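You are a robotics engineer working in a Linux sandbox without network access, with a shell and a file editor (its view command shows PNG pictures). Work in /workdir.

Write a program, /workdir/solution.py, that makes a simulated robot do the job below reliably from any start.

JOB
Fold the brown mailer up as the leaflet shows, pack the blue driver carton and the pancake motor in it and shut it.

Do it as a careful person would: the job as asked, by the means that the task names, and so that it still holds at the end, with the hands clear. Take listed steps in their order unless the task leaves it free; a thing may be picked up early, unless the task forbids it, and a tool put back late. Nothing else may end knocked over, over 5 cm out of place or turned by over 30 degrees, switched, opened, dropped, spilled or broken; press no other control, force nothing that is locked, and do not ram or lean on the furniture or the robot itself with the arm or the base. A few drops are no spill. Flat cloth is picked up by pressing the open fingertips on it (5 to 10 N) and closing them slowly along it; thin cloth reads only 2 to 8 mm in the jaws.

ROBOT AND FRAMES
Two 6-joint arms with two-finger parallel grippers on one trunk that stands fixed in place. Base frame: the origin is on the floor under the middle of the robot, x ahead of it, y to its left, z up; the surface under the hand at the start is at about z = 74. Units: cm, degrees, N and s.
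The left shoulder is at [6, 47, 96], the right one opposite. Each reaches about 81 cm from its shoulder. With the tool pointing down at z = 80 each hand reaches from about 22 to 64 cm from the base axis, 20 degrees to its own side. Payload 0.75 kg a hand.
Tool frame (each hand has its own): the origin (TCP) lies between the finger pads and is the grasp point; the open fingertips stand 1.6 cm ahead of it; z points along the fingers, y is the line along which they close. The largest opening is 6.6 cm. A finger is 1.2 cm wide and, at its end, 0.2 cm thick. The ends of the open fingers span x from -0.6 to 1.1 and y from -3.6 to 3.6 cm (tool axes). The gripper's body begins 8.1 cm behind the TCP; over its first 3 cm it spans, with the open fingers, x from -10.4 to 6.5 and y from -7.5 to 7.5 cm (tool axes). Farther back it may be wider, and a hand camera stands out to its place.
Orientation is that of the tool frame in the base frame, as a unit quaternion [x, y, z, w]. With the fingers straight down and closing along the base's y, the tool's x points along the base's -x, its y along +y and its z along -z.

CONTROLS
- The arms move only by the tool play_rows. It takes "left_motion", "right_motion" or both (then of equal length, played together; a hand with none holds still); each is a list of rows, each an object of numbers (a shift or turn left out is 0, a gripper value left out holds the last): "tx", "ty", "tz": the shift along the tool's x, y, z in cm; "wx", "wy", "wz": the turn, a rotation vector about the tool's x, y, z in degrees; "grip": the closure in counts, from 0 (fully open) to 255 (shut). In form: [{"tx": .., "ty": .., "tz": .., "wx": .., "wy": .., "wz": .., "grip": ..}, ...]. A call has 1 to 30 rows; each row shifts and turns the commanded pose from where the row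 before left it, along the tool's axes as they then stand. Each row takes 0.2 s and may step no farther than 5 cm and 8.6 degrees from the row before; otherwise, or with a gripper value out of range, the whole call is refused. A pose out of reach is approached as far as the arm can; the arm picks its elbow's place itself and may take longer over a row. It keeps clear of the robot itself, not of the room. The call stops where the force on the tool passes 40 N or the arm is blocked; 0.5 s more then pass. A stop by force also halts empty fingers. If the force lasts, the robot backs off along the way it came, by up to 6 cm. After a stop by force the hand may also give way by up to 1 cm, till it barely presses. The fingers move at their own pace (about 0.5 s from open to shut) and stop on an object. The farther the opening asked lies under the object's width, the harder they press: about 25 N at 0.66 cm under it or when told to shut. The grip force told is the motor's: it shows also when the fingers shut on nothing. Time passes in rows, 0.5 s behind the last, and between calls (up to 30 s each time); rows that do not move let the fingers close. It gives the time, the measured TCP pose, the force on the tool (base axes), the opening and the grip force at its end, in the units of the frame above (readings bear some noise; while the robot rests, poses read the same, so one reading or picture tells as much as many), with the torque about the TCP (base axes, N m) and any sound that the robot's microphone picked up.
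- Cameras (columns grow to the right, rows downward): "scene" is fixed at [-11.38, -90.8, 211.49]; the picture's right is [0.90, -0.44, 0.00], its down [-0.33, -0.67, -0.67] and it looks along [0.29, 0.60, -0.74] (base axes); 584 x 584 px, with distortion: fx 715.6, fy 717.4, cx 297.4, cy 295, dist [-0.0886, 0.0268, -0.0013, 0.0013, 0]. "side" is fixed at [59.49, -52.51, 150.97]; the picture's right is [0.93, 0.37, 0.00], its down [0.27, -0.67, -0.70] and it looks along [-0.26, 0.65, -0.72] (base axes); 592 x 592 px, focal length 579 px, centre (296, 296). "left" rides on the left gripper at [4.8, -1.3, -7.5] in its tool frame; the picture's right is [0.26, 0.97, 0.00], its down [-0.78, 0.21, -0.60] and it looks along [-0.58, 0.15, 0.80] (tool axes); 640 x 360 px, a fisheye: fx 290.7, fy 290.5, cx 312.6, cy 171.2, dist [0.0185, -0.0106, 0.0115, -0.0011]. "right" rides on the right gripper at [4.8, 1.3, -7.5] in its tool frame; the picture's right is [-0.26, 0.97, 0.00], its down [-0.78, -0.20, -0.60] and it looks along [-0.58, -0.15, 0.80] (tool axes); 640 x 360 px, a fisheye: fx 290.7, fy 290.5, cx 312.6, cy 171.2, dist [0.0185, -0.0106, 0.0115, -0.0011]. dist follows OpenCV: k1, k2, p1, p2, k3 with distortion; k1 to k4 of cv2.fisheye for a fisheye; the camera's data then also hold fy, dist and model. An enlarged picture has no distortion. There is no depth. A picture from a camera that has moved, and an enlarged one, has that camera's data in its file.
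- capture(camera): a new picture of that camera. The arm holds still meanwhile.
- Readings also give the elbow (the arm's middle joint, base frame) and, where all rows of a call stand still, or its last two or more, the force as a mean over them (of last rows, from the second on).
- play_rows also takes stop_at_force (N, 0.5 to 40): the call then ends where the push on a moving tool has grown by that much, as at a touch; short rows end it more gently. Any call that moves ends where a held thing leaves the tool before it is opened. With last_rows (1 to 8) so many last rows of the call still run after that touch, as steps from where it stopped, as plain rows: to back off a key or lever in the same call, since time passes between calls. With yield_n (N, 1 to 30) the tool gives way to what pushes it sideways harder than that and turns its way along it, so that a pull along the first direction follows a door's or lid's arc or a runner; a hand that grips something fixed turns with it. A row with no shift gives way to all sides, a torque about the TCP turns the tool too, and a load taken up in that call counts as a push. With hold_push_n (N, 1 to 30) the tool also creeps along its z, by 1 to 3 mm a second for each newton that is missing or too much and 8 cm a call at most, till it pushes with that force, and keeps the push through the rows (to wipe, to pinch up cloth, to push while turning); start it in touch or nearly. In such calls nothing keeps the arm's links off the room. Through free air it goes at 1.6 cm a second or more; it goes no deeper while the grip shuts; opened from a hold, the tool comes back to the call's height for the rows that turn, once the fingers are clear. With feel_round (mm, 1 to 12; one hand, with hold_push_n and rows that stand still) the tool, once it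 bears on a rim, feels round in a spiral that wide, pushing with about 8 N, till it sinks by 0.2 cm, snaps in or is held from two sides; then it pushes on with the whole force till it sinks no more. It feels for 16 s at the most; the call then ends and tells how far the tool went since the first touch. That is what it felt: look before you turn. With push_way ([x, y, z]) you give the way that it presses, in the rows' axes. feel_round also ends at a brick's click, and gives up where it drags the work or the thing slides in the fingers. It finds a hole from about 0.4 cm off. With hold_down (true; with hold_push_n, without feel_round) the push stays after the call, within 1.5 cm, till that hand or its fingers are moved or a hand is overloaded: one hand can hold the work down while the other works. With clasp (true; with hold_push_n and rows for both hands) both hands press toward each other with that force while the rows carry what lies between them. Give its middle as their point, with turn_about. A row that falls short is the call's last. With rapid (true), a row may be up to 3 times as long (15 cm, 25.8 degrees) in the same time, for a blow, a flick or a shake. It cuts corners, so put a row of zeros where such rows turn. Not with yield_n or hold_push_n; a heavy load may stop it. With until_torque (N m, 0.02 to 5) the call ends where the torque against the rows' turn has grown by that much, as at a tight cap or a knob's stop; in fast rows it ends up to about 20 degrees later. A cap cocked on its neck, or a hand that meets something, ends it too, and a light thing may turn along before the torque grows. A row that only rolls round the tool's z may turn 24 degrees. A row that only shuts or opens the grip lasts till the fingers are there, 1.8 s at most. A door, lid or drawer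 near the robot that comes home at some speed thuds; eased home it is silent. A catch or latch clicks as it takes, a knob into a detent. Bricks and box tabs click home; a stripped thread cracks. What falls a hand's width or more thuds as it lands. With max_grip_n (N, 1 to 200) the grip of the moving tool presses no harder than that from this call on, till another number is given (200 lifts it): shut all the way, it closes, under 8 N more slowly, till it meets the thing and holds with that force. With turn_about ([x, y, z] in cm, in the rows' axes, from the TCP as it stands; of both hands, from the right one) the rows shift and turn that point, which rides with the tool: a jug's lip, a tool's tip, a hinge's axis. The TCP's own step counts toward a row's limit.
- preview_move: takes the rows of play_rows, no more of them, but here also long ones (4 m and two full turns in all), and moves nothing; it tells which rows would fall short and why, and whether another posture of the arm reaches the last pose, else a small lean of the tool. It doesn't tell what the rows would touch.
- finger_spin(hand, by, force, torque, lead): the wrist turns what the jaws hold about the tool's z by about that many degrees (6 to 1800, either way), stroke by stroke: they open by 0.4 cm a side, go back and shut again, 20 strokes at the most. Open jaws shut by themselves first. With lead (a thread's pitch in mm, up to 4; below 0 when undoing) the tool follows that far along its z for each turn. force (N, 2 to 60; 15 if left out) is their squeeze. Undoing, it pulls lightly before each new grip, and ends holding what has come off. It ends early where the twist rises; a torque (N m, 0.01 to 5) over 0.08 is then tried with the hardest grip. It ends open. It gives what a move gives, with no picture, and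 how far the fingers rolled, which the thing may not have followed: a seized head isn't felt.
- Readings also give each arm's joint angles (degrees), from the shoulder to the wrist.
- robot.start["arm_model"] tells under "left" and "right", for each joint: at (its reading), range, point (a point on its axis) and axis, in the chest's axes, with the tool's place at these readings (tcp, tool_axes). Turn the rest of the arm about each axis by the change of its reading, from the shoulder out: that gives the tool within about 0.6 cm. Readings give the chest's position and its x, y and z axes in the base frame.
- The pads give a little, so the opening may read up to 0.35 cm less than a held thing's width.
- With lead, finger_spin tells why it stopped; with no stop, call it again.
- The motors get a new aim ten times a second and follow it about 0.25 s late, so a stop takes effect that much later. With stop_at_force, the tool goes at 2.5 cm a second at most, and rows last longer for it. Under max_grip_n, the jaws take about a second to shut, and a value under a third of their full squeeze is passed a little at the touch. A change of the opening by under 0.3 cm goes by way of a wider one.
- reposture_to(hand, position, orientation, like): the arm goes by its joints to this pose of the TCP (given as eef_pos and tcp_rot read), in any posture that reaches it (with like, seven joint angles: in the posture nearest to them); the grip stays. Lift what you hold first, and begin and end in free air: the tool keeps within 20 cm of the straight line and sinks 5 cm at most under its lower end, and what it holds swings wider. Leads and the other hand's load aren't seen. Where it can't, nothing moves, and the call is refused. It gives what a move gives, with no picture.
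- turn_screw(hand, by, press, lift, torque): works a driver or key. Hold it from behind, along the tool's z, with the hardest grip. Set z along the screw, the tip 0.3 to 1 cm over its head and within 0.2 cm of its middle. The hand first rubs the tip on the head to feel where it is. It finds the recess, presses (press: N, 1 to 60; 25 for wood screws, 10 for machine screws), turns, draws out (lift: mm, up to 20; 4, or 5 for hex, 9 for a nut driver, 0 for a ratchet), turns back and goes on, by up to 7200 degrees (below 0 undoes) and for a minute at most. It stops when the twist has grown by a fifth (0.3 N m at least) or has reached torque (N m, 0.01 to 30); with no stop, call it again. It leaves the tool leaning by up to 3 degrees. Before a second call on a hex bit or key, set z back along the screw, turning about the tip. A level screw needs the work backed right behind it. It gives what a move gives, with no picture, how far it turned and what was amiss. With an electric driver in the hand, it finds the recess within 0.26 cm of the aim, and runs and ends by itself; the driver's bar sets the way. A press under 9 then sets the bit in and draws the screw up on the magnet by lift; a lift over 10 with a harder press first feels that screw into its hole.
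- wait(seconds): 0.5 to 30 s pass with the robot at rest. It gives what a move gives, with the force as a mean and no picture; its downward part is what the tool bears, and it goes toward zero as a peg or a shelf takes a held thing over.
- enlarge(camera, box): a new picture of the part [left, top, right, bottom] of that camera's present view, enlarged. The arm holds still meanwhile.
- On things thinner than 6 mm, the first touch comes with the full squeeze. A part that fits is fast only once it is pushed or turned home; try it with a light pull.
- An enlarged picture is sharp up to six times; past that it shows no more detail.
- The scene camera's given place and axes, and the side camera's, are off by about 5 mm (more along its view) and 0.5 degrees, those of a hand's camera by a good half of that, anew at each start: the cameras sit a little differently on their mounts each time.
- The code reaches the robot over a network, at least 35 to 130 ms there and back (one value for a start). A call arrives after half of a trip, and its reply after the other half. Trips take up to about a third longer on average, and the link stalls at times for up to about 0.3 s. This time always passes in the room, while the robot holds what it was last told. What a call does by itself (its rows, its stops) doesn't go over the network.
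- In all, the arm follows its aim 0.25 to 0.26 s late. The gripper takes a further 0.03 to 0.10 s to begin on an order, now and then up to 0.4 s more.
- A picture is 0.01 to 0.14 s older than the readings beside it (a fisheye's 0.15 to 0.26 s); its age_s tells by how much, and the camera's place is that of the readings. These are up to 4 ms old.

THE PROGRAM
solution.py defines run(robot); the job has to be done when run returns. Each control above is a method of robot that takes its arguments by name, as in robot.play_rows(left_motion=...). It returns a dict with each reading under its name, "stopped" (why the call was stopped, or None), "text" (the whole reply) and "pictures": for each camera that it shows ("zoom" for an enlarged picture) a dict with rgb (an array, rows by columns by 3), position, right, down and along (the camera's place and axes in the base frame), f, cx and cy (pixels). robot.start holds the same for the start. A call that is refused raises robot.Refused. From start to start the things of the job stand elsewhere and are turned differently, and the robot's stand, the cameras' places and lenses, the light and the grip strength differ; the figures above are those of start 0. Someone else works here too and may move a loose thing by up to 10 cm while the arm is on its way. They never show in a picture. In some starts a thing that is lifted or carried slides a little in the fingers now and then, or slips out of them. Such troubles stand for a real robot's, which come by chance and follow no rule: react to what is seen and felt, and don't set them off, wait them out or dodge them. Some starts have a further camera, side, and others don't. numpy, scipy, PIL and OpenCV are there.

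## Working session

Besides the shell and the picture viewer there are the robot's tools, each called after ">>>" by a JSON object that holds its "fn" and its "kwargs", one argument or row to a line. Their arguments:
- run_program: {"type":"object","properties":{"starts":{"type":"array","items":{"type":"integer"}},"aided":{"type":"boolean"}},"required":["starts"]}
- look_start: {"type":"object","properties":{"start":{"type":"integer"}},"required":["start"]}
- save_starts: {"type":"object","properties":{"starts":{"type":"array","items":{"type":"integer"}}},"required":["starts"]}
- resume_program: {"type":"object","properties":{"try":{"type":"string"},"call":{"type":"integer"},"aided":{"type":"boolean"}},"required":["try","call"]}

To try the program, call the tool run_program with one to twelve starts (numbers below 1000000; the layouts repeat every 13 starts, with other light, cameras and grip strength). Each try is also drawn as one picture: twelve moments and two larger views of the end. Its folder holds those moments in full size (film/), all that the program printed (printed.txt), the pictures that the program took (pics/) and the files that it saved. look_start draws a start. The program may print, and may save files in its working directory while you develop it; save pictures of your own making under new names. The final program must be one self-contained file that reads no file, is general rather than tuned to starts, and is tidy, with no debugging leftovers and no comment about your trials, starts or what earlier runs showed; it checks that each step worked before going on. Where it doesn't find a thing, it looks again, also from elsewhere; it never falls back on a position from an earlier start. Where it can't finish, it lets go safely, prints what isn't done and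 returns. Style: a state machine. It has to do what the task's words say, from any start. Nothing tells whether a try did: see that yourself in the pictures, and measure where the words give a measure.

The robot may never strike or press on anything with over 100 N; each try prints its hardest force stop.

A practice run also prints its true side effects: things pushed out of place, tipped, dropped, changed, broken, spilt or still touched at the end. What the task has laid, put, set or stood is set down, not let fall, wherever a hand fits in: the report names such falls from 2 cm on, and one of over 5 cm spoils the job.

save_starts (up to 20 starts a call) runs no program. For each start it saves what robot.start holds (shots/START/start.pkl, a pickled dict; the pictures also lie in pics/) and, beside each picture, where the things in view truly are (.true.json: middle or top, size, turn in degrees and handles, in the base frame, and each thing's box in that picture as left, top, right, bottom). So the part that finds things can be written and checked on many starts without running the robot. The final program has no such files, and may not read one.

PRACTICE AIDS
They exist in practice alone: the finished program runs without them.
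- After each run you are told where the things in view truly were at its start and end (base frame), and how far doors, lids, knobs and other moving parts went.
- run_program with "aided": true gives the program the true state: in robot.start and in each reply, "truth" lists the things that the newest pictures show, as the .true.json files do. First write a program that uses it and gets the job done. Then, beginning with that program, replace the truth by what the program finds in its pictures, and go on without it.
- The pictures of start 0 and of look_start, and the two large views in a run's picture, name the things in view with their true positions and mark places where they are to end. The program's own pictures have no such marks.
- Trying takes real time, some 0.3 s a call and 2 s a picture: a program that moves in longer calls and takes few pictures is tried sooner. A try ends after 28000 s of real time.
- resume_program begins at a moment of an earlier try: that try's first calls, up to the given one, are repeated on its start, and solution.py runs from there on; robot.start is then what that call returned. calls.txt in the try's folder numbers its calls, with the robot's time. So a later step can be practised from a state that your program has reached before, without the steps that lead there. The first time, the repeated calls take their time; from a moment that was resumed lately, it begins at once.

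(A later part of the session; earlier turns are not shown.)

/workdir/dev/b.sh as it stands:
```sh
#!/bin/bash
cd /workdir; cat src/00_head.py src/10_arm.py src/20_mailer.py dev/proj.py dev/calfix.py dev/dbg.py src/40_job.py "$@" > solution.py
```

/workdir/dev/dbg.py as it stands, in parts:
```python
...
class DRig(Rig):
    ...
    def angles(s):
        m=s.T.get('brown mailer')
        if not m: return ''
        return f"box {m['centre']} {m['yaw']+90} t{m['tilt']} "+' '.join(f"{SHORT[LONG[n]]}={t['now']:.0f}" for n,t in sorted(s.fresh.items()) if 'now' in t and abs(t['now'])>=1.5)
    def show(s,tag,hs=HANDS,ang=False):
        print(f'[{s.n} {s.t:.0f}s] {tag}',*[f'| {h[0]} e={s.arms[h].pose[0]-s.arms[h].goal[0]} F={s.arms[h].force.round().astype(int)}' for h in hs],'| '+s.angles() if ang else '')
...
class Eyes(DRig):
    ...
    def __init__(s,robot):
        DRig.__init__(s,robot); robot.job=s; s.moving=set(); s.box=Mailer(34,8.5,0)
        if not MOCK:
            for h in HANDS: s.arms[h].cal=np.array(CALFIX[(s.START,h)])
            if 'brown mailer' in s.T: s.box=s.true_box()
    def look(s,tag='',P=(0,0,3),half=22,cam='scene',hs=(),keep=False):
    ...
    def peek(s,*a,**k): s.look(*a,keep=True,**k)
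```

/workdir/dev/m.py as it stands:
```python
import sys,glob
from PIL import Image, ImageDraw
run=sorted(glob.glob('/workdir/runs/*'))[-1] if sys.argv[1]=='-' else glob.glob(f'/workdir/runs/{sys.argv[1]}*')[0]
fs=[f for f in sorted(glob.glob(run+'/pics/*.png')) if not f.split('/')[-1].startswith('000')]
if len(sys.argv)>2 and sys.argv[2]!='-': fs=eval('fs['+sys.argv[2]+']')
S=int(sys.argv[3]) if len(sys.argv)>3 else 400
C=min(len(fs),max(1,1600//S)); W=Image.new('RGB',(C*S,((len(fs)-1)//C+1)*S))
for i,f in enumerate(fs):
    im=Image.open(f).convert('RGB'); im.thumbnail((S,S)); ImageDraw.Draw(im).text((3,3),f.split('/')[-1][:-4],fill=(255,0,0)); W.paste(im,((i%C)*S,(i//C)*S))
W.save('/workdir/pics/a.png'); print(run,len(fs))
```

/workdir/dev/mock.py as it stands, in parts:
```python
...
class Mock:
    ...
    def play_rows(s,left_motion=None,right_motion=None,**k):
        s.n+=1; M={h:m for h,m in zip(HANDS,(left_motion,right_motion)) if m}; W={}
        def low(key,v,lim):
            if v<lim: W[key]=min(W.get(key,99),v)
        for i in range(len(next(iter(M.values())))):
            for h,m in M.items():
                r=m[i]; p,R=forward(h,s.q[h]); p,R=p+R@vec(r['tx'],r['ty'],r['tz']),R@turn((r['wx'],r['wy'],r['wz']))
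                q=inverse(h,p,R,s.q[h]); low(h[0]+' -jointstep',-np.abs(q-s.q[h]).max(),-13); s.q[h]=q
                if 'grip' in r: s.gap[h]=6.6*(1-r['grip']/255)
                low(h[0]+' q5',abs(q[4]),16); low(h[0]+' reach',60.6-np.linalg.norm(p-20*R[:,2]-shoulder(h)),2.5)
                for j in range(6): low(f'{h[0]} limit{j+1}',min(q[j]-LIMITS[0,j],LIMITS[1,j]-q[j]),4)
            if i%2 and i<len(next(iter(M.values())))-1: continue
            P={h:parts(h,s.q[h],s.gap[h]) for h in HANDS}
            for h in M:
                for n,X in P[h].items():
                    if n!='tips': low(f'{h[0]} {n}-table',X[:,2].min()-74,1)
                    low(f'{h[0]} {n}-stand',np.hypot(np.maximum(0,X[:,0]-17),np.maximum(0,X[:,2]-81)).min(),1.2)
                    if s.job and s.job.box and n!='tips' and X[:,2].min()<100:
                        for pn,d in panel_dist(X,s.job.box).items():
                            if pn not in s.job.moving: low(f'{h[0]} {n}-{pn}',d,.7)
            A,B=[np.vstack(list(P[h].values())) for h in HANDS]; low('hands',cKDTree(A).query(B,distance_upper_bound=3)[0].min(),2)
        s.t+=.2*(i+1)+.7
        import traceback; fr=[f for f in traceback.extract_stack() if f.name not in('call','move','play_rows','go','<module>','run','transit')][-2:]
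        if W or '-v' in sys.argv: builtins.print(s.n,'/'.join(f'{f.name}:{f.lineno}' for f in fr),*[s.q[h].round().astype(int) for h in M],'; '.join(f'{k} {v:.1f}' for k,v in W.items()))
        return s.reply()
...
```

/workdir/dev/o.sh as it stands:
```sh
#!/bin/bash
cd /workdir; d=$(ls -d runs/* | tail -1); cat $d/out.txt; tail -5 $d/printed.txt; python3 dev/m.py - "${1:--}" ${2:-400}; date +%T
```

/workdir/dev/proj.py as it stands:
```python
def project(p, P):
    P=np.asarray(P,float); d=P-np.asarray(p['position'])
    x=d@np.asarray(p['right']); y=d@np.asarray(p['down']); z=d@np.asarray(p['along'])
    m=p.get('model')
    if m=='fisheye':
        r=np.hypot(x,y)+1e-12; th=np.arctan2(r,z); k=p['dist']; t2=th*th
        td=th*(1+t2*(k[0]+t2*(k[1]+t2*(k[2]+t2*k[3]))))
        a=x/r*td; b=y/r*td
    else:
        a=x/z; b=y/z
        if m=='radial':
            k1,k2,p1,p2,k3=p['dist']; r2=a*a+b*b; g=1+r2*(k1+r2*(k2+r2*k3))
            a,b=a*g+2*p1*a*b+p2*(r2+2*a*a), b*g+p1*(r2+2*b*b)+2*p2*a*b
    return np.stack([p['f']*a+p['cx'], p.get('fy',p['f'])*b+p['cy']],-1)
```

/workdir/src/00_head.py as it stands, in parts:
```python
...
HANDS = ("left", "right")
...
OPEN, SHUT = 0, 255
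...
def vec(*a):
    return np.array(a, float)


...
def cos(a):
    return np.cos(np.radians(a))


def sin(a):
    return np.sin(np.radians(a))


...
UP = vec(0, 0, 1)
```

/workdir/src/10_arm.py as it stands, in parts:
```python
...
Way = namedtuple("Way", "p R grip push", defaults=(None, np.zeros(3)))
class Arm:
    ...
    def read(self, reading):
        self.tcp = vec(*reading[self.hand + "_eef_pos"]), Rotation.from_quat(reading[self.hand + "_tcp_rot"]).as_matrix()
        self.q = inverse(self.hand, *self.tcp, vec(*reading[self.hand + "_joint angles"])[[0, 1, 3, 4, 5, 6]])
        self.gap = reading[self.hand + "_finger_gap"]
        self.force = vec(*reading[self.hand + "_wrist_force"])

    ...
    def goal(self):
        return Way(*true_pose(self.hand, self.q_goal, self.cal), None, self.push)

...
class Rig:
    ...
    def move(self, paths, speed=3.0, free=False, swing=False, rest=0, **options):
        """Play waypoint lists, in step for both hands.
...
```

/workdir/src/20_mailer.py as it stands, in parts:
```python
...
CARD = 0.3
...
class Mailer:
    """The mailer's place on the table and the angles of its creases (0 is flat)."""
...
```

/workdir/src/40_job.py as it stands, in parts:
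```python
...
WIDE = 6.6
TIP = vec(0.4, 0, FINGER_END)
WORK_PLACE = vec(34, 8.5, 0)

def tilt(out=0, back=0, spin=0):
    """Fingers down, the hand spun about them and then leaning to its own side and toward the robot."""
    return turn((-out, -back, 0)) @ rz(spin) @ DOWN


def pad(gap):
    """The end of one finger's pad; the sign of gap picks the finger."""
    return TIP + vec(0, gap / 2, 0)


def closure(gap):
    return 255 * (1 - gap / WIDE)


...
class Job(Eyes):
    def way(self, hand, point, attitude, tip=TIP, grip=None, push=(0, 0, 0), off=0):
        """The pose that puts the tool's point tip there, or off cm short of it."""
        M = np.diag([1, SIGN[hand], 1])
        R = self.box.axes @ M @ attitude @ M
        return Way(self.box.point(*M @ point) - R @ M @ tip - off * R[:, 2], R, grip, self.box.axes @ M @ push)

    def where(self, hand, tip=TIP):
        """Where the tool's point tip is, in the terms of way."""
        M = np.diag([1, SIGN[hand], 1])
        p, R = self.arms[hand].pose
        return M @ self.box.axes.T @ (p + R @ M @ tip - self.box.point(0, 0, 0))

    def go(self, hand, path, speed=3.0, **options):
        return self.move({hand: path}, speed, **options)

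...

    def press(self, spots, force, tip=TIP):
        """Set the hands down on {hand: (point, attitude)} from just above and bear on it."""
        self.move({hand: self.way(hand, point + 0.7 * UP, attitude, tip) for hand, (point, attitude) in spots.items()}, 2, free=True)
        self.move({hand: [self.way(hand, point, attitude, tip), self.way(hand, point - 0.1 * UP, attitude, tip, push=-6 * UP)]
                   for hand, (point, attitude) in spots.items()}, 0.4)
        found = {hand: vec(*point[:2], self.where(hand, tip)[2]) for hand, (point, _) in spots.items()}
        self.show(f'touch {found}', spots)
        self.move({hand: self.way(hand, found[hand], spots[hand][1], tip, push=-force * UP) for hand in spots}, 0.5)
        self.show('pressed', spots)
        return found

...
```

```bash
cd /workdir && dev/o.sh - 400
```

```text
(8, 6, -90) 0 left hand would fall short: row 12, 13, 14, 15, 16, 17, 18, 19, 20, 21, 22, 23, 24, 25 (row 12: the arm would meet the robot's body; short by 0.6 cm and 0.0 degrees; no clear posture reaches the last pose from here)
(8, 6, -90) 3 left hand would fall short: row 15, 16, 17, 18, 19, 20, 21, 22, 23, 24, 25 (row 15: the arm would meet the robot's body; short by 0.3 cm and 0.0 degrees; no clear posture reaches the last pose from here)
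(0, 0, -90) 0 left hand would fall short: row 14, 15, 16, 17, 18, 19, 20, 21, 22, 23, 24, 25 (row 14: the arm would meet the robot's body; short by 0.6 cm and 0.0 degrees; no clear posture reaches the last pose from here)
(0, 0, -90) 3 left hand would fall short: row 17, 18, 19, 20, 21, 22, 23, 24, 25 (row 17: the arm would meet the robot's body; short by 0.6 cm and 0.0 degrees; no clear posture reaches the last pose from here)
(8, -5, -90) 0 left hand would fall short: row 16, 17, 18, 19, 20, 21, 22, 23, 24, 25 (row 16: the arm would meet the robot's body; short by 0.8 cm and 0.0 degrees; no clear posture reaches the last pose from here)
(8, -5, -90) 3 left hand would fall short: row 18, 19, 20, 21, 22, 23, 24, 25 (row 18: the arm would meet the robot's body; short by 0.5 cm and 0.0 degrees; no clear posture reaches the last pose from here)
(8, 20, -90) 0 left hand would fall short: row 6, 7, 8, 9, 10, 11, 12, 13, 14, 15, 16, 17, 18, 19, 20, 21, 22, 23, 24, 25 (row 6: the arm would meet the robot's body; short by 0.4 cm and 0.0 degrees; no clear posture reaches the last pose from here)
(8, 20, -90) 3 left hand would fall short: row 11, 12, 13, 14, 15, 16, 17, 18, 19, 20, 21, 22, 23, 24, 25 (row 11: the arm would meet the robot's body; short by 0.4 cm and 0.0 degrees; no clear posture reaches the last pose from here)
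(0, 0, 0) 0 left hand would fall short: row 11, 12, 13, 14, 15, 16, 17, 18, 19, 20, 21, 22, 23, 24, 25 (row 11: the arm would meet the robot's body; short by 0.7 cm and 0.0 degrees; no clear posture reaches the last pose from here)
(0, 0, 0) 3 left hand would fall short: row 17, 18, 19, 20, 21, 22, 23, 24, 25 (row 17: the arm would meet the robot's body; short by 0.4 cm and 0.0 degrees; no clear posture reaches the last pose from here)
(20, 10, 0) 0 left hand would fall short: row 8, 9, 10, 11, 12, 13, 14, 15, 16, 17, 18, 19, 20, 21, 22, 23, 24, 25 (row 8: the arm would meet the robot's body; short by 0.7 cm and 0.0 degrees; no clear posture reaches the last pose from here)
(20, 10, 0) 3 left hand would fall short: row 9, 10, 11, 12, 13, 14, 15, 16, 17, 18, 19, 20, 21, 22, 23, 24, 25 (row 9: the arm would meet the robot's body; short by 0.3 cm and 0.0 degrees; no clear posture reaches the last pose from here)
[6 16s] push | l e=[-0.03  0.14  0.04] F=[-2  3  9] | r e=[-0.13 -0.21 -0.03] F=[-2 -5 10] | box [30.1, 9.2, 74.1] 10.0 t0 
[8 21s] drag | l e=[-0.16 -0.1   0.03] F=[-8  6 10] | r e=[ 0.17  1.14 -0.03] F=[-2  0 11] | box [33.3, 9.2, 74.1] 4.0 t0 
[10 24s] up | l e=[ 0.05 -0.03 -0.03] F=[ 0 -1 -5] | r e=[-0.15  0.37 -1.92] F=[ 1  1 -6] | box [33.2, 9.0, 74.2] 4.0 t0 
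[11 25s] up | l e=[ 0.02 -0.07  0.04] F=[ 0  0 -5] | r e=[0.11 0.07 0.05] F=[ 3  3 -6] 
/workdir/runs/019_start7 2
19:18:16
```

```bash
cd /workdir && python3 - <<'E'
s=open('dev/mock.py').read()
s=s.replace("np.maximum(0,X[:,0]-17),np.maximum(0,X[:,2]-81)).min(),1.2)","np.maximum(0,X[:,0]-17.2),np.maximum(0,X[:,2]-84.5)).min(),1.0)")
open('dev/mock.py','w').write(s)
s=open('dev/dbg.py').read()
s=s.replace("Mailer(34,8.5,0)","Mailer(*WORK_PLACE)")
open('dev/dbg.py','w').write(s)
s=open('src/40_job.py').read()
a=s.index("    def press(");
s=s[:a]+'''    def press(self, hand, point, attitude, force, tip=TIP):
        """Set the tip down from just above the point and bear on it. Gives the height at which it stands."""
        self.go(hand, self.way(hand, point + 0.7 * UP, attitude, tip), 2, free=True)
        self.go(hand, [self.way(hand, point, attitude, tip), self.way(hand, point, attitude, tip, push=-force * UP)], 0.4, rest=1)
        self.show(f'pressed {self.where(hand, tip)}', (hand,))
        return self.where(hand, tip)[2]

    def lift(self, hands, by=3.0):
        goals = {hand: self.arms[hand].goal for hand in hands}
        self.move({hand: [Way(goal.p + 0.3 * UP, goal.R), Way(goal.p + by * UP, goal.R)] for hand, goal in goals.items()}, 1.5, free=True)

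    def drag(self, place):
        spot, attitude = vec(0, 13, CARD), tilt(10)
        def both(up=0, grip=None):
            return {hand: self.way(hand, spot + up * UP, attitude, grip=grip) for hand in HANDS}
        self.move(both(5, SHUT), 4, free=True, swing=True)
        self.move(both(0.7), 2, free=True)
        self.move(both(), 0.4, rest=4, hold_push_n=6)
        start, steps = self.box.place, []
        for share in (0.25, 0.5, 0.75, 1):
            self.box.place = start + share * (place - start)
            steps.append(both())
        self.move({hand: [step[hand] for step in steps] for hand in HANDS}, 0.3, rest=2, hold_push_n=6)
        self.lift(HANDS, 6)
        self.look('dragged')

    def hold(self, hand, spot, attitude, force=15):
        self.go(hand, self.way(hand, vec(*spot, 8), attitude, grip=SHUT), 4, free=True, swing=True)
        self.press(hand, vec(*spot, CARD), attitude, force)

    def front_wall(self):
        hand, v, finger = "right", 7.5, pad(-WIDE)
        def arc(angle, r):
            return vec(-5.9 - r * cos(angle), v, CARD / 2 + r * sin(angle))
        self.hold("left", (3.5, 1), tilt(35), 18)
        self.look('held')
        attitude = tilt(8, 6, -90)
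        self.go(hand, self.way(hand, (-13.0, v, 4), attitude, finger, OPEN), 4, free=True, swing=True)
        self.press(hand, vec(-13.0, v, 0), attitude, 3, finger)
        self.go(hand, self.arms[hand].goal._replace(grip=SHUT), rest=6, max_grip_n=7)
        gap = self.arms[hand].gap
        P=(-10,-v,2)
        self.peek(f'hooked {gap}', P, 8, hs=HANDS)
        finger = pad(-gap)
        start = self.where(hand, finger)
        for a0, a1 in ((0, 15), (15, 30), (30, 50)):
            self.go(hand, [self.way(hand, start + arc(a, 6.29) - arc(0, 6.29), tilt(8, 6 + a * 0.25, -90), finger) for a in np.linspace(a0, a1, 4)[1:]], 0.4)
            self.peek(f'raised {a1} {self.arms[hand].gap}', P, 8, hs=HANDS)
        gap = self.arms[hand].gap
        finger, attitude = pad(-gap), tilt(8, 20, -90)
        self.go(hand, [self.way(hand, arc(70, 5.0), attitude, finger, closure(gap))], 0.6, max_grip_n=200)
        self.peek(f'under {self.arms[hand].gap}', P, 10, hs=HANDS)
        self.go(hand, [self.way(hand, arc(a, 5.0), tilt(8 + (a - 70) / 4, 20 - (a - 70) / 4, -90), finger) for a in np.linspace(70, 150, 9)[1:]], 1, rest=12)
        self.peek('over', P, 10, hs=HANDS)
        self.go(hand, [self.way(hand, arc(a, 5.0), tilt(8 + (a - 70) / 4, 20 - (a - 70) / 4, -90), finger) for a in np.linspace(150, 70, 9)[1:]] + [self.way(hand, arc(70, 5) + 5 * UP, attitude, finger)], 1.5, free=True)
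        self.box.angles["front"] = 88
        self.look('front done')
'''
s=s.replace("vec(34, 8.5, 0)","vec(34, 8, 20)")
open('src/40_job.py','w').write(s)
E
cat > dev/r.py <<'E'

def run(robot):
    j=Job(robot)
    for k in range(3):
        j.drag(WORK_PLACE)
        if np.all(np.abs(j.box.place-WORK_PLACE)<(.5,1.5,2)): break
    j.moving={'front'}
    j.front_wall()
E
dev/b.sh dev/r.py && python3 dev/mock.py -v
```

```text
1 drag:492 [ 46  14 126   8  31  59] [49 44 72 10 60 24] 
2 drag:493 [ 46  21 127  11  23  56] [49 48 73 11 55 23] 
3 drag:494 [ 46  23 127  11  22  56] [49 49 73 11 54 23] 
4 drag:499 [ 46  23 127  11  22  56] [49 49 73 11 54 23] 
5 drag:500/lift:486 [ 46  13 126   8  33  60] [49 43 72 10 61 25] 
6 front_wall:511/hold:504 [ 43  21 116  55  19  13] 
7 hold:505/press:479 [ 43  32 116  90  15 -23] l q5 15.2
8 hold:505/press:480 [ 43  33 116  94  15 -27] l q5 15.2
9 front_wall:514 [ 64  34  92   2  44 -48] 
10 front_wall:515/press:479 [ 64  38  92   2  40 -48] 
11 front_wall:515/press:480 [ 64  39  92   3  39 -48] 
12 front_wall:516 [ 64  39  92   3  39 -48] 
13 front_wall:523 [ 65  36  95  -2  37 -43] 
14 front_wall:523 [ 66  34  96  -7  35 -39] 
15 front_wall:523 [ 66  32  97 -14  33 -33] 
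16 front_wall:527 [ 67  32  98 -17  32 -30] 
17 front_wall:529 [ 50  45  80  34  46 -83] 
18 front_wall:531 [ 67  26  96 -14  39 -33] 
time 41 calls 18
```

>>> {"fn": "run_program", "kwargs": {
  "starts": [7],
  "aided": true
}}

```text
start 7: the program ran to its end; ended at 51 s after 27 calls; force stops 0; side effects: spares box is still touched; picture: runs/020_start7/film.png
truly, at the start (base frame, cm): brown mailer middle [30.1, 9.2, 74.1], turned -80.0 degrees; blue driver carton middle [46.9, 43.0, 74.9], turned -20.0 degrees; brown mailer inside top [30.5, 9.3, 74.3], turned -80.0 degrees; pancake motor middle [35.3, -25.2, 74.9], turned -84.0 degrees; brown mailer left lid wing middle [45.8, 23.3, 74.1], turned to 0.0 degrees (shut 90.0, open 0.0); brown mailer right outer wall middle [32.4, -3.6, 74.1], turned to -0.0 degrees (shut 90.0, open 0.0); brown mailer right front ear middle [23.5, -4.3, 74.1], turned to -0.0 degrees (shut 90.0, open 0.0); brown mailer right wall top middle [33.0, -7.0, 74.1], turned to 0.0 degrees (shut 90.0, open 0.0); brown mailer left back ear middle [36.7, 22.7, 74.1], turned to 0.0 degrees (shut 90.0, open 0.0); brown mailer right inner wall middle [33.7, -10.4, 74.1], turned to 0.0 degrees (shut 90.0, open 0.0); brown mailer front wall middle [21.2, 7.6, 74.1], turned to 0.0 degrees (shut 90.0, open 0.0); brown mailer right back ear middle [41.0, -1.1, 74.1], turned to 0.0 degrees (shut 90.0, open 0.0); brown mailer left inner wall middle [26.5, 28.8, 74.1], turned to 0.0 degrees (shut 90.0, open 0.0); brown mailer left wall top middle [27.2, 25.4, 74.1], turned to 0.0 degrees (shut 90.0, open 0.0); brown mailer back wall middle [39.0, 10.8, 74.1], turned to -0.0 degrees (shut 90.0, open 0.0); brown mailer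 left outer wall middle [27.8, 22.0, 74.1], turned to -0.0 degrees (shut 90.0, open 0.0)
truly, at the end (base frame, cm): brown mailer middle [33.9, 8.5, 74.1], turned -71.0 degrees; blue driver carton middle [46.9, 43.0, 74.9], turned -20.0 degrees; brown mailer inside top [34.3, 8.6, 74.3], turned -71.0 degrees; pancake motor middle [35.3, -25.2, 74.9], turned -84.0 degrees; brown mailer back wall middle [42.4, 11.5, 74.1], turned to 0.0 degrees (shut 90.0, open 0.0); brown mailer left back ear middle [38.3, 22.9, 74.1], turned to 0.0 degrees (shut 90.0, open 0.0); brown mailer left outer wall middle [29.6, 20.7, 74.1], turned to 0.0 degrees (shut 90.0, open 0.0); brown mailer right front ear middle [29.5, -5.9, 74.2], turned to 0.0 degrees (shut 90.0, open 0.0); brown mailer front wall middle [25.4, 5.5, 74.2], turned to 0.1 degrees (shut 90.0, open 0.0); brown mailer lid middle [50.8, 14.4, 74.2], turned to -0.0 degrees (shut 90.0, open 0.0); brown mailer right outer wall middle [38.2, -3.8, 74.2], turned to 0.1 degrees (shut 90.0, open 0.0); brown mailer right back ear middle [46.3, 0.0, 74.2], turned to 0.0 degrees (shut 90.0, open 0.0); brown mailer left wall top middle [28.4, 24.0, 74.2], turned to 0.5 degrees (shut 90.0, open 0.0); brown mailer left front ear middle [21.4, 16.9, 74.2], turned to 0.0 degrees (shut 90.0, open 0.0); brown mailer right wall top middle [39.4, -7.1, 74.2], turned to 0.3 degrees (shut 90.0, open 0.0); brown mailer left lid wing middle [47.2, 24.9, 74.2], turned to 0.0 degrees (shut 90.0, open 0.0)
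truly, parts that move: brown mailer left lid wing turns from 90 (shut) to 0 (open) degrees: 0 at the start, 0 to 0 on the way, 0 at the end; brown mailer right outer wall turns from 90 (shut) to 0 (open) degrees: -0 at the start, -0 to 0.1 on the way, 0.1 at the end; brown mailer right front ear turns from 90 (shut) to 0 (open) degrees: -0 at the start, -0 to -0 on the way, 0 at the end; brown mailer right wall top turns from 90 (shut) to 0 (open) degrees: 0 at the start, 0 to 0.3 on the way, 0.3 at the end; brown mailer left back ear turns from 90 (shut) to 0 (open) degrees: 0 at the start, 0 to 0 on the way, 0 at the end; brown mailer right inner wall turns from 90 (shut) to 0 (open) degrees: 0 at the start, 0 to 0 on the way, -0 at the end; brown mailer front wall turns from 90 (shut) to 0 (open) degrees: 0 at the start, 0 to 0.1 on the way, 0.1 at the end; brown mailer right back ear turns from 90 (shut) to 0 (open) degrees: 0 at the start, 0 to 0 on the way, 0 at the end
```

```bash
cd /workdir && dev/o.sh -8: 400
```

```text
[6 15s] dragged | box [33.8, 8.6, 74.2] 19.0 t0 
[9 21s] pressed [3.65 0.85 0.37] | l e=[ 0.19 -0.08  0.06] F=[-2  0 17] 
[10 21s] held | box [33.9, 8.5, 74.1] 19.0 t0 
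[13 28s] pressed [-13.08   7.48   0.11] | r e=[-0.08  0.    0.11] F=[-1 -6 11] 
[15 35s] hooked 4.01 | l e=[ 0.21 -0.06  0.04] F=[ 0  1 17] | r e=[-1.26 -0.31 -0.1 ] F=[ -9 -15  19] | box [33.9, 8.5, 74.1] 19.0 t0 
[17 37s] raised 15 1.08 | l e=[ 0.2  -0.07  0.06] F=[-1  1 17] | r e=[-0.05  0.07 -0.03] F=[ 3  9 -5] | box [33.9, 8.5, 74.1] 19.0 t0 
[19 39s] raised 30 0.02 | l e=[ 0.2  -0.07  0.06] F=[-2  1 16] | r e=[ 0.01  0.05 -0.08] F=[ 4  9 -4] | box [33.9, 8.5, 74.1] 19.0 t0 
[21 41s] raised 50 0.02 | l e=[ 0.19 -0.07  0.06] F=[-1  1 17] | r e=[-0.09  0.06 -0.1 ] F=[ 4  9 -4] | box [33.9, 8.5, 74.1] 19.0 t0 
[23 43s] under 0.02 | l e=[ 0.19 -0.07  0.06] F=[-1  0 17] | r e=[-0.09  0.09 -0.03] F=[-3 -6  3] | box [33.9, 8.5, 74.1] 19.0 t0 
[25 47s] over | l e=[ 0.19 -0.07  0.06] F=[-2  1 17] | r e=[ 0.01  0.11 -0.02] F=[-6 -6  2] | box [33.9, 8.5, 74.1] 19.0 t0 
[27 51s] front done | box [33.9, 8.5, 74.1] 19.0 t0 
/workdir/runs/020_start7 8
19:21:37
```

View /workdir/pics/a.png

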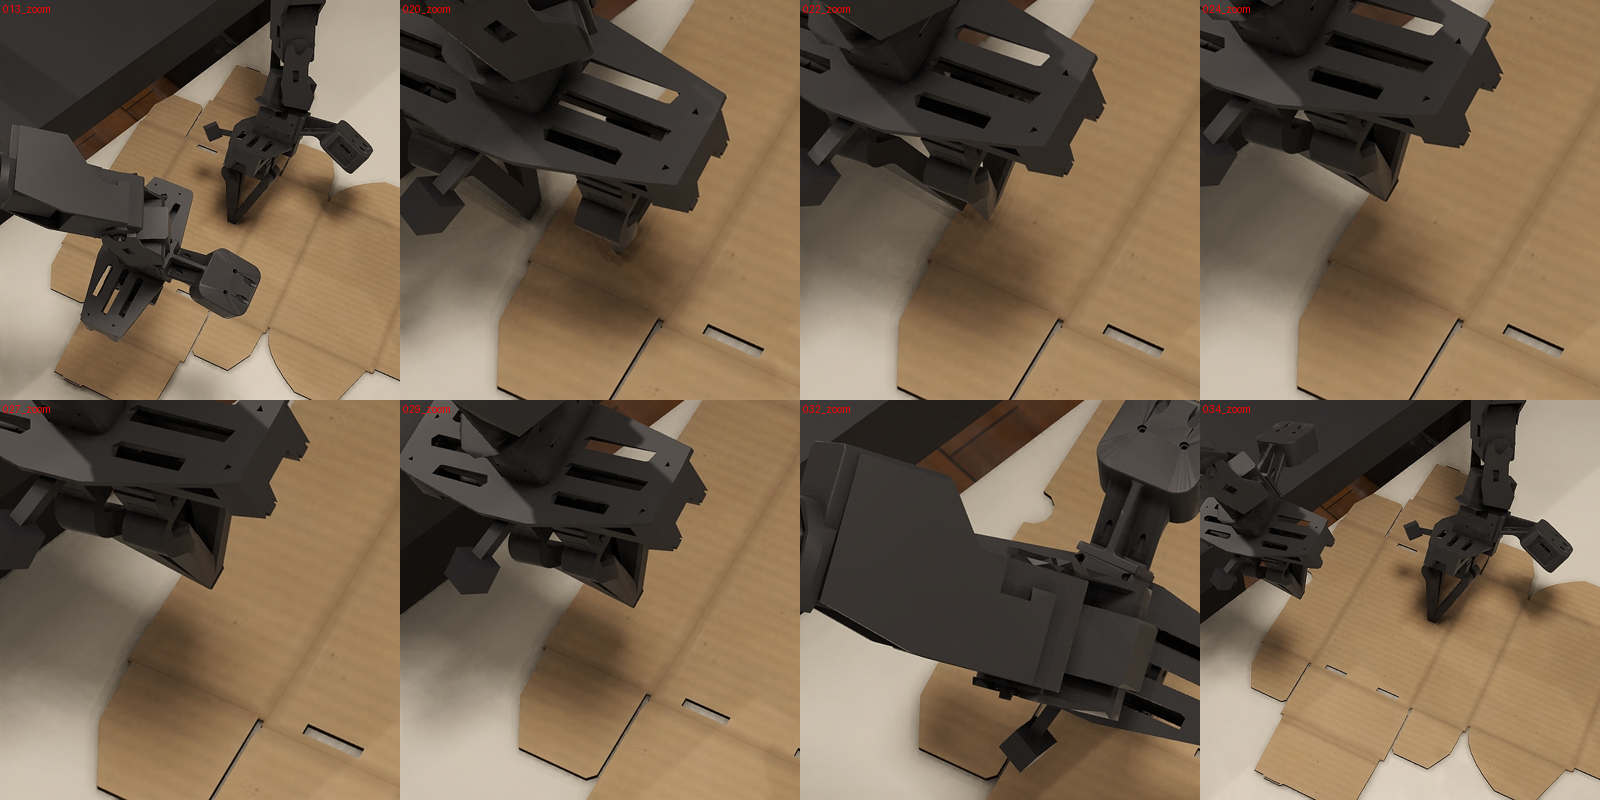

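```bash
cd /workdir && python3 - <<'E'
s=open('src/40_job.py').read()
a=s.index("    def front_wall(");
s=s[:a]+'''    def front_wall(self):
        hand, v, finger = "right", 7.5, pad(-WIDE)
        def arc(angle, r):
            return vec(-5.9 - r * cos(angle), v, r * sin(angle))
        if not self.held: self.hold("left", (3.5, 1), tilt(35), 18)
        self.look('held')
        attitude = tilt(5, 5, -90)
        self.go(hand, self.way(hand, (-12.9, v, 4), attitude, finger, OPEN), 4, free=True, swing=True)
        z = self.press(hand, vec(-12.9, v, 0), attitude, 2, finger)
        P=(-10,-v,2)
        self.go(hand, self.way(hand, (-12.9, v, z), attitude, finger, SHUT, push=(4, 0, 0)), rest=5, max_grip_n=4)
        self.peek(f'hooked {self.arms[hand].gap} {self.where(hand,pad(-self.arms[hand].gap))}', P, 8, hs=HANDS)
        for a0, a1,sp in ((0, 5,.05), (5,15,.3), (15, 30,.4), (30, 50,.4)):
            self.go(hand, [self.way(hand, vec(-0.71, 0, z) + arc(a, 6.29), tilt(5, 5 + a * 0.25, -90), finger, push=(4, 0, 0)) for a in np.linspace(a0, a1, 4)[1:]], sp)
            self.peek(f'raised {a1} {self.arms[hand].gap} {self.where(hand,pad(-self.arms[hand].gap))}', P, 8, hs=HANDS)
        gap = self.arms[hand].gap
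        finger, attitude = pad(-gap), tilt(8, 20, -90)
        self.go(hand, [self.way(hand, arc(70, 5.0), attitude, finger, closure(gap))], 0.6, max_grip_n=200)
        self.peek(f'under {self.arms[hand].gap}', P, 10, hs=HANDS)
        self.go(hand, [self.way(hand, arc(a, 5.0), tilt(8 + (a - 70) / 4, 20 - (a - 70) / 4, -90), finger) for a in np.linspace(70, 150, 9)[1:]], 1, rest=12)
        self.peek('over', P, 10, hs=HANDS)
        self.go(hand, [self.way(hand, arc(a, 5.0), tilt(8 + (a - 70) / 4, 20 - (a - 70) / 4, -90), finger) for a in np.linspace(150, 70, 9)[1:]] + [self.way(hand, arc(70, 5) + 5 * UP, attitude, finger)], 1.5, free=True)
        self.box.angles["front"] = 88
        self.look('front done')
'''
open('src/40_job.py','w').write(s)
E
cat > dev/r.py <<'E'

def run(robot):
    j=Job(robot); j.held=False; j.look('start')
    j.moving={'front'}
    j.front_wall()
E
dev/b.sh dev/r.py && python3 dev/mock.py; cat runs/020_start7/calls.txt | cut -c1-100 | head -8
```

```text
2 hold:505/press:479 [ 43  32 116  90  15 -23] l q5 15.2
3 hold:505/press:480 [ 43  33 116  94  15 -27] l q5 15.2
time 36 calls 14
1 3.1 s play_rows
2 4.8 s play_rows
3 6.6 s play_rows
4 12.5 s play_rows
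5 14.6 s play_rows
6 14.7 s enlarge
7 16.7 s play_rows
8 18.6 s play_rows
```

>>> {"fn": "resume_program", "kwargs": {
  "try": "020_start7",
  "call": 6,
  "aided": true
}}

```text
start 7: the program ran to its end; ended at 50 s after 24 calls; force stops 0; side effects: spares box is still touched; picture: runs/021_start7/film.png
truly, at the start (base frame, cm): brown mailer middle [30.1, 9.2, 74.1], turned -80.0 degrees; blue driver carton middle [46.9, 43.0, 74.9], turned -20.0 degrees; brown mailer inside top [30.5, 9.3, 74.3], turned -80.0 degrees; pancake motor middle [35.3, -25.2, 74.9], turned -84.0 degrees; brown mailer left lid wing middle [45.8, 23.3, 74.1], turned to 0.0 degrees (shut 90.0, open 0.0); brown mailer right outer wall middle [32.4, -3.6, 74.1], turned to -0.0 degrees (shut 90.0, open 0.0); brown mailer right front ear middle [23.5, -4.3, 74.1], turned to -0.0 degrees (shut 90.0, open 0.0); brown mailer right wall top middle [33.0, -7.0, 74.1], turned to 0.0 degrees (shut 90.0, open 0.0); brown mailer left back ear middle [36.7, 22.7, 74.1], turned to 0.0 degrees (shut 90.0, open 0.0); brown mailer right inner wall middle [33.7, -10.4, 74.1], turned to 0.0 degrees (shut 90.0, open 0.0); brown mailer front wall middle [21.2, 7.6, 74.1], turned to 0.0 degrees (shut 90.0, open 0.0); brown mailer right back ear middle [41.0, -1.1, 74.1], turned to 0.0 degrees (shut 90.0, open 0.0); brown mailer left inner wall middle [26.5, 28.8, 74.1], turned to 0.0 degrees (shut 90.0, open 0.0); brown mailer left wall top middle [27.2, 25.4, 74.1], turned to 0.0 degrees (shut 90.0, open 0.0); brown mailer back wall middle [39.0, 10.8, 74.1], turned to -0.0 degrees (shut 90.0, open 0.0); brown mailer left outer wall middle [27.8, 22.0, 74.1], turned to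 -0.0 degrees (shut 90.0, open 0.0)
truly, at the end (base frame, cm): brown mailer middle [34.1, 8.4, 74.1], turned -69.0 degrees; blue driver carton middle [46.9, 43.0, 74.9], turned -20.0 degrees; brown mailer inside top [34.5, 8.6, 74.3], turned -69.0 degrees; pancake motor middle [35.3, -25.2, 74.9], turned -84.0 degrees; brown mailer back wall middle [42.6, 11.7, 74.1], turned to 0.0 degrees (shut 90.0, open 0.0); brown mailer left back ear middle [38.1, 22.9, 74.2], turned to 0.0 degrees (shut 90.0, open 0.0); brown mailer left outer wall middle [29.5, 20.6, 74.2], turned to 0.1 degrees (shut 90.0, open 0.0); brown mailer right front ear middle [30.1, -6.1, 74.2], turned to 0.0 degrees (shut 90.0, open 0.0); brown mailer front wall middle [25.7, 5.2, 74.1], turned to -0.0 degrees (shut 90.0, open 0.0); brown mailer lid middle [50.9, 14.9, 74.2], turned to -0.0 degrees (shut 90.0, open 0.0); brown mailer left wall top middle [28.2, 23.8, 74.2], turned to 0.5 degrees (shut 90.0, open 0.0); brown mailer right back ear middle [46.8, 0.3, 74.2], turned to 0.0 degrees (shut 90.0, open 0.0); brown mailer right outer wall middle [38.8, -3.7, 74.2], turned to 0.3 degrees (shut 90.0, open 0.0); brown mailer left front ear middle [21.5, 16.6, 74.2], turned to 0.0 degrees (shut 90.0, open 0.0); brown mailer left lid wing middle [47.0, 25.2, 74.2], turned to 0.0 degrees (shut 90.0, open 0.0); brown mailer right wall top middle [40.0, -7.0, 74.2], turned to 0.3 degrees (shut 90.0, open 0.0)
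truly, parts that move: brown mailer left lid wing turns from 90 (shut) to 0 (open) degrees: 0 at the start, 0 to 0 on the way, 0 at the end; brown mailer right outer wall turns from 90 (shut) to 0 (open) degrees: -0 at the start, -0 to 0.3 on the way, 0.3 at the end; brown mailer right front ear turns from 90 (shut) to 0 (open) degrees: -0 at the start, -0 to -0 on the way, 0 at the end; brown mailer right wall top turns from 90 (shut) to 0 (open) degrees: 0 at the start, 0 to 0.3 on the way, 0.3 at the end; brown mailer left back ear turns from 90 (shut) to 0 (open) degrees: 0 at the start, 0 to 0 on the way, 0 at the end; brown mailer right inner wall turns from 90 (shut) to 0 (open) degrees: 0 at the start, 0 to 0 on the way, -0 at the end; brown mailer front wall turns from 90 (shut) to 0 (open) degrees: 0 at the start, 0 to 2.1 on the way, -0 at the end; brown mailer right back ear turns from 90 (shut) to 0 (open) degrees: 0 at the start, 0 to 0 on the way, 0 at the end
```

```bash
cd /workdir && dev/o.sh -8: 400
```

```text
[1 15s] start | box [33.7, 8.5, 74.2] 19.0 t0 
[4 21s] pressed [3.62 0.89 0.38] | l e=[ 0.15 -0.06  0.07] F=[-3  2 19] 
[5 21s] held | box [33.8, 8.4, 74.1] 19.0 t0 
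[8 27s] pressed [-12.91   7.6    0.06] | r e=[ 0.02 -0.09  0.06] F=[-3 -8  8] 
[10 29s] hooked 4.57 [-11.95   7.61   0.09] | l e=[ 0.2  -0.04  0.07] F=[-3  2 18] | r e=[-0.03 -0.1  -0.05] F=[-2  3 -2] | box [33.9, 8.4, 74.1] 20.0 t0 
[12 33s] raised 5 3.53 [-11.6    7.4    0.55] | l e=[ 0.3  -0.02  0.05] F=[-3  3 19] | r e=[-0.26  0.02 -0.24] F=[ 1  9 -7] | box [34.0, 8.4, 74.1] 21.0 t0 F=2
[14 36s] raised 15 2.03 [-9.66  7.98  2.24] | l e=[0.37 0.02 0.07] F=[-2  2 17] | r e=[ 0.87 -0.22  0.21] F=[ 3  6 -5] | box [34.1, 8.4, 74.1] 21.0 t0 
[16 38s] raised 30 0.01 [-7.92  8.05  4.18] | l e=[0.37 0.02 0.07] F=[-2  2 17] | r e=[ 1.03 -0.2   0.26] F=[ 4  8 -5] | box [34.1, 8.4, 74.1] 21.0 t0 
[18 40s] raised 50 0.01 [-6.66  8.14  6.06] | l e=[0.36 0.02 0.07] F=[-2  2 19] | r e=[ 0.99 -0.29  0.19] F=[ 5 10 -4] | box [34.1, 8.4, 74.1] 21.0 t0 
[20 41s] under 0.01 | l e=[0.36 0.02 0.07] F=[-2  4 18] | r e=[-0.04 -0.06 -0.01] F=[ 4  9 -5] | box [34.1, 8.4, 74.1] 21.0 t0 
[22 46s] over | l e=[0.36 0.02 0.07] F=[-2  1 18] | r e=[0.01 0.08 0.02] F=[-4 -5  2] | box [34.1, 8.4, 74.1] 21.0 t0 
[24 50s] front done | box [34.1, 8.4, 74.1] 21.0 t0 
/workdir/runs/021_start7 8
19:24:12
```

View /workdir/pics/a.png

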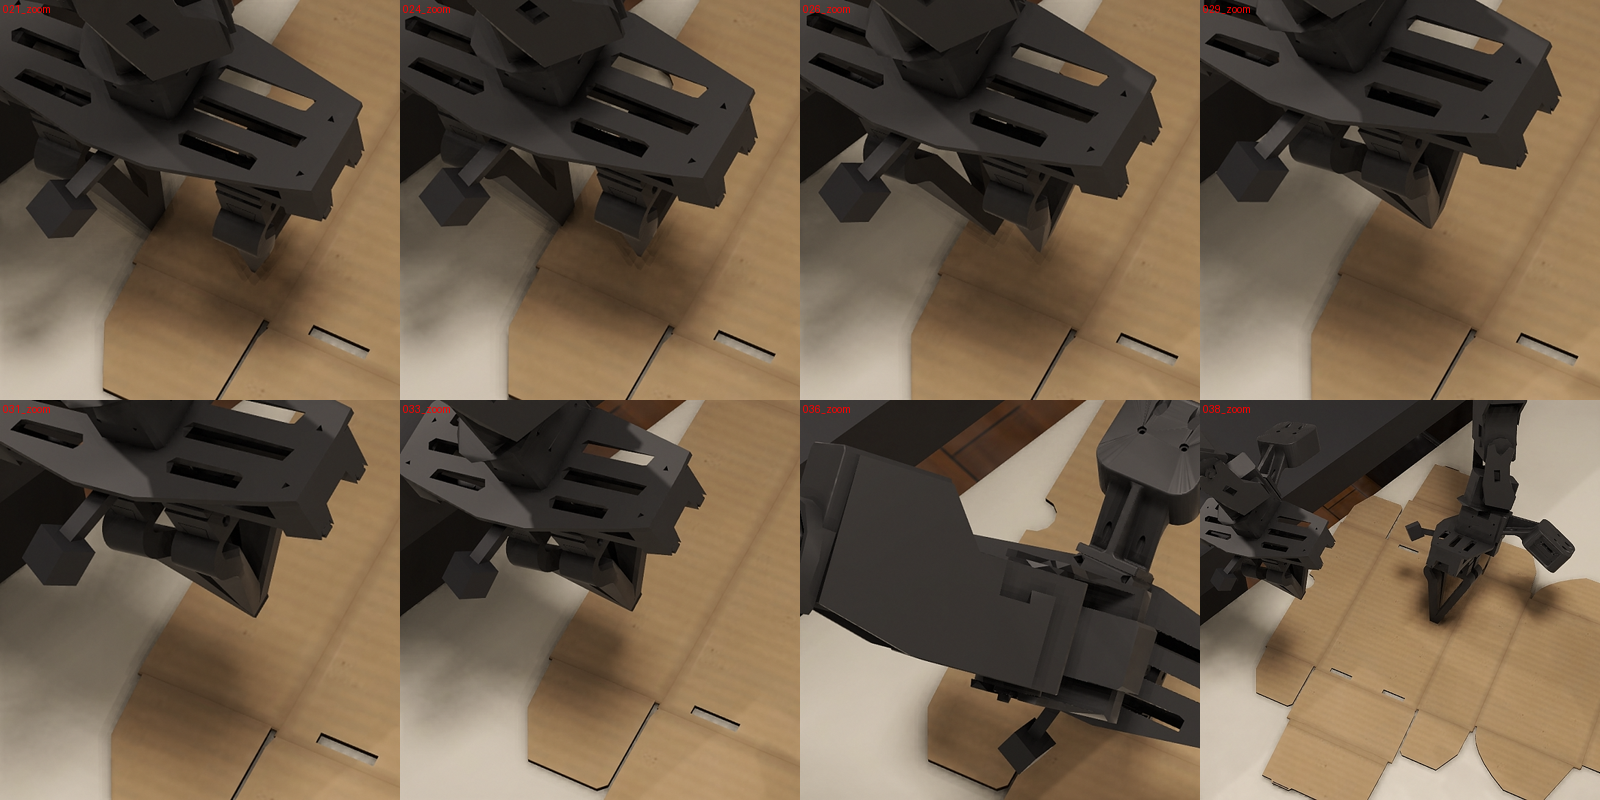

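```bash
cd /workdir && python3 - <<'E'
s=open('src/40_job.py').read()
s=s.replace('self.hold("left", (3.5, 1), tilt(35), 18)','self.hold("left", (4.5, -6), tilt(38), 22)')
s=s.replace("push=(4, 0, 0)), rest=5, max_grip_n=4)","push=(10, 0, 0)), rest=5, max_grip_n=8)").replace("push=(4, 0, 0)","push=(10, 0, 0)")
s=s.replace("((0, 5,.05), (5,15,.3), (15, 30,.4), (30, 50,.4))","((0, 12,.2), (12, 30,.4), (30, 50,.4))")
open('src/40_job.py','w').write(s)
E
dev/b.sh dev/r.py && python3 dev/mock.py
```

```text
2 hold:505/press:479 [ 45  40 101  75  15  -5] l q5 15.4
3 hold:505/press:480 [ 45  41 101  78  15  -8] l q5 15.2
time 33 calls 13
```

>>> {"fn": "resume_program", "kwargs": {
  "try": "020_start7",
  "call": 6,
  "aided": true
}}

```text
start 7: the program ran to its end; ended at 47 s after 22 calls; force stops 0; side effects: spares box is still touched; picture: runs/022_start7/film.png
truly, at the start (base frame, cm): brown mailer middle [30.1, 9.2, 74.1], turned -80.0 degrees; blue driver carton middle [46.9, 43.0, 74.9], turned -20.0 degrees; brown mailer inside top [30.5, 9.3, 74.3], turned -80.0 degrees; pancake motor middle [35.3, -25.2, 74.9], turned -84.0 degrees; brown mailer left lid wing middle [45.8, 23.3, 74.1], turned to 0.0 degrees (shut 90.0, open 0.0); brown mailer right outer wall middle [32.4, -3.6, 74.1], turned to -0.0 degrees (shut 90.0, open 0.0); brown mailer right front ear middle [23.5, -4.3, 74.1], turned to -0.0 degrees (shut 90.0, open 0.0); brown mailer right wall top middle [33.0, -7.0, 74.1], turned to 0.0 degrees (shut 90.0, open 0.0); brown mailer left back ear middle [36.7, 22.7, 74.1], turned to 0.0 degrees (shut 90.0, open 0.0); brown mailer right inner wall middle [33.7, -10.4, 74.1], turned to 0.0 degrees (shut 90.0, open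 0.0); brown mailer front wall middle [21.2, 7.6, 74.1], turned to 0.0 degrees (shut 90.0, open 0.0); brown mailer right back ear middle [41.0, -1.1, 74.1], turned to 0.0 degrees (shut 90.0, open 0.0); brown mailer left inner wall middle [26.5, 28.8, 74.1], turned to 0.0 degrees (shut 90.0, open 0.0); brown mailer left wall top middle [27.2, 25.4, 74.1], turned to 0.0 degrees (shut 90.0, open 0.0); brown mailer back wall middle [39.0, 10.8, 74.1], turned to -0.0 degrees (shut 90.0, open 0.0); brown mailer left outer wall middle [27.8, 22.0, 74.1], turned to -0.0 degrees (shut 90.0, open 0.0)
truly, at the end (base frame, cm): brown mailer middle [34.3, 8.8, 74.1], turned -70.0 degrees; blue driver carton middle [46.9, 43.0, 74.9], turned -20.0 degrees; brown mailer inside top [34.7, 9.0, 74.3], turned -70.0 degrees; pancake motor middle [35.3, -25.2, 74.9], turned -84.0 degrees; brown mailer back wall middle [42.8, 11.9, 74.2], turned to 0.0 degrees (shut 90.0, open 0.0); brown mailer right back ear middle [46.8, 0.5, 74.2], turned to 0.1 degrees (shut 90.0, open 0.0); brown mailer right outer wall middle [38.7, -3.4, 74.2], turned to 0.1 degrees (shut 90.0, open 0.0); brown mailer right front ear middle [30.1, -5.6, 74.6], turned to 0.0 degrees (shut 90.0, open 0.0); brown mailer right wall top middle [39.9, -6.7, 74.2], turned to 0.3 degrees (shut 90.0, open 0.0); brown mailer front wall middle [25.9, 5.8, 74.6], turned to 8.7 degrees (shut 90.0, open 0.0); brown mailer lid middle [51.2, 15.0, 74.2], turned to -0.0 degrees (shut 90.0, open 0.0); brown mailer right lid wing middle [55.0, 4.6, 74.2], turned to 0.0 degrees (shut 90.0, open 0.0); brown mailer right inner wall middle [41.1, -9.9, 74.2], turned to -0.0 degrees (shut 90.0, open 0.0); brown mailer left back ear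 middle [38.6, 23.3, 74.2], turned to 0.0 degrees (shut 90.0, open 0.0); brown mailer left outer wall middle [29.9, 21.1, 74.2], turned to 0.4 degrees (shut 90.0, open 0.0); brown mailer left lid wing middle [47.5, 25.4, 74.2], turned to 0.0 degrees (shut 90.0, open 0.0)
truly, parts that move: brown mailer left lid wing turns from 90 (shut) to 0 (open) degrees: 0 at the start, 0 to 0 on the way, 0 at the end; brown mailer right outer wall turns from 90 (shut) to 0 (open) degrees: -0 at the start, -0 to 0.1 on the way, 0.1 at the end; brown mailer right front ear turns from 90 (shut) to 0 (open) degrees: -0 at the start, -0 to -0 on the way, 0 at the end; brown mailer right wall top turns from 90 (shut) to 0 (open) degrees: 0 at the start, 0 to 0.3 on the way, 0.3 at the end; brown mailer left back ear turns from 90 (shut) to 0 (open) degrees: 0 at the start, 0 to 0 on the way, 0 at the end; brown mailer right inner wall turns from 90 (shut) to 0 (open) degrees: 0 at the start, 0 to 0 on the way, -0 at the end; brown mailer front wall turns from 90 (shut) to 0 (open) degrees: 0 at the start, 0 to 9.1 on the way, 8.7 at the end; brown mailer right back ear turns from 90 (shut) to 0 (open) degrees: 0 at the start, 0 to 0.1 on the way, 0.1 at the end
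```

```bash
cd /workdir && dev/o.sh -8: 400
```

```text
[1 15s] start | box [33.7, 8.5, 74.2] 19.0 t0 
[4 21s] pressed [ 4.67 -6.18  0.35] | l e=[ 0.21 -0.1   0.04] F=[-2  2 22] 
[5 21s] held | box [33.7, 8.5, 74.1] 19.0 t0 
[8 28s] pressed [-12.92   7.46   0.07] | r e=[-0.04  0.04  0.07] F=[ 0 -4  6] 
[10 30s] hooked 5.3 [-11.89   7.96   0.1 ] | l e=[ 0.32 -0.04  0.04] F=[-2  2 23] | r e=[ 0.48 -0.3  -0.02] F=[-6 -1 -2] | box [33.9, 8.6, 74.2] 19.0 t0 
[12 32s] raised 12 4.27 [-11.36   7.74   1.32] | l e=[0.61 0.16 0.02] F=[-1  2 22] | r e=[ 0.31 -0.14 -0.22] F=[-4  5 -8] | box [34.1, 8.7, 74.2] 20.0 t0 F=9
[14 35s] raised 30 1.84 [-7.66  8.89  4.24] | l e=[0.76 0.3  0.02] F=[-1  2 22] | r e=[ 2.37 -0.65  0.52] F=[ 2  5 -5] | box [34.3, 8.8, 74.1] 20.0 t0 F=9
[16 37s] raised 50 0.0 [-5.32  8.8   6.54] | l e=[0.76 0.3  0.02] F=[-2  3 22] | r e=[ 2.44 -0.48  0.65] F=[ 5 10 -3] | box [34.3, 8.8, 74.1] 20.0 t0 F=9
[18 38s] under 0.0 | l e=[0.76 0.3  0.02] F=[-1  2 22] | r e=[-0.01  0.05  0.05] F=[ 4  9 -4] | box [34.3, 8.8, 74.1] 20.0 t0 F=9
[20 43s] over | l e=[0.76 0.3  0.02] F=[ 0  3 22] | r e=[-0.07  0.22  0.04] F=[-5 -6  2] | box [34.3, 8.8, 74.1] 20.0 t0 F=9
[22 47s] front done | box [34.3, 8.8, 74.1] 20.0 t0 F=9
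/workdir/runs/022_start7 8
19:26:14
```

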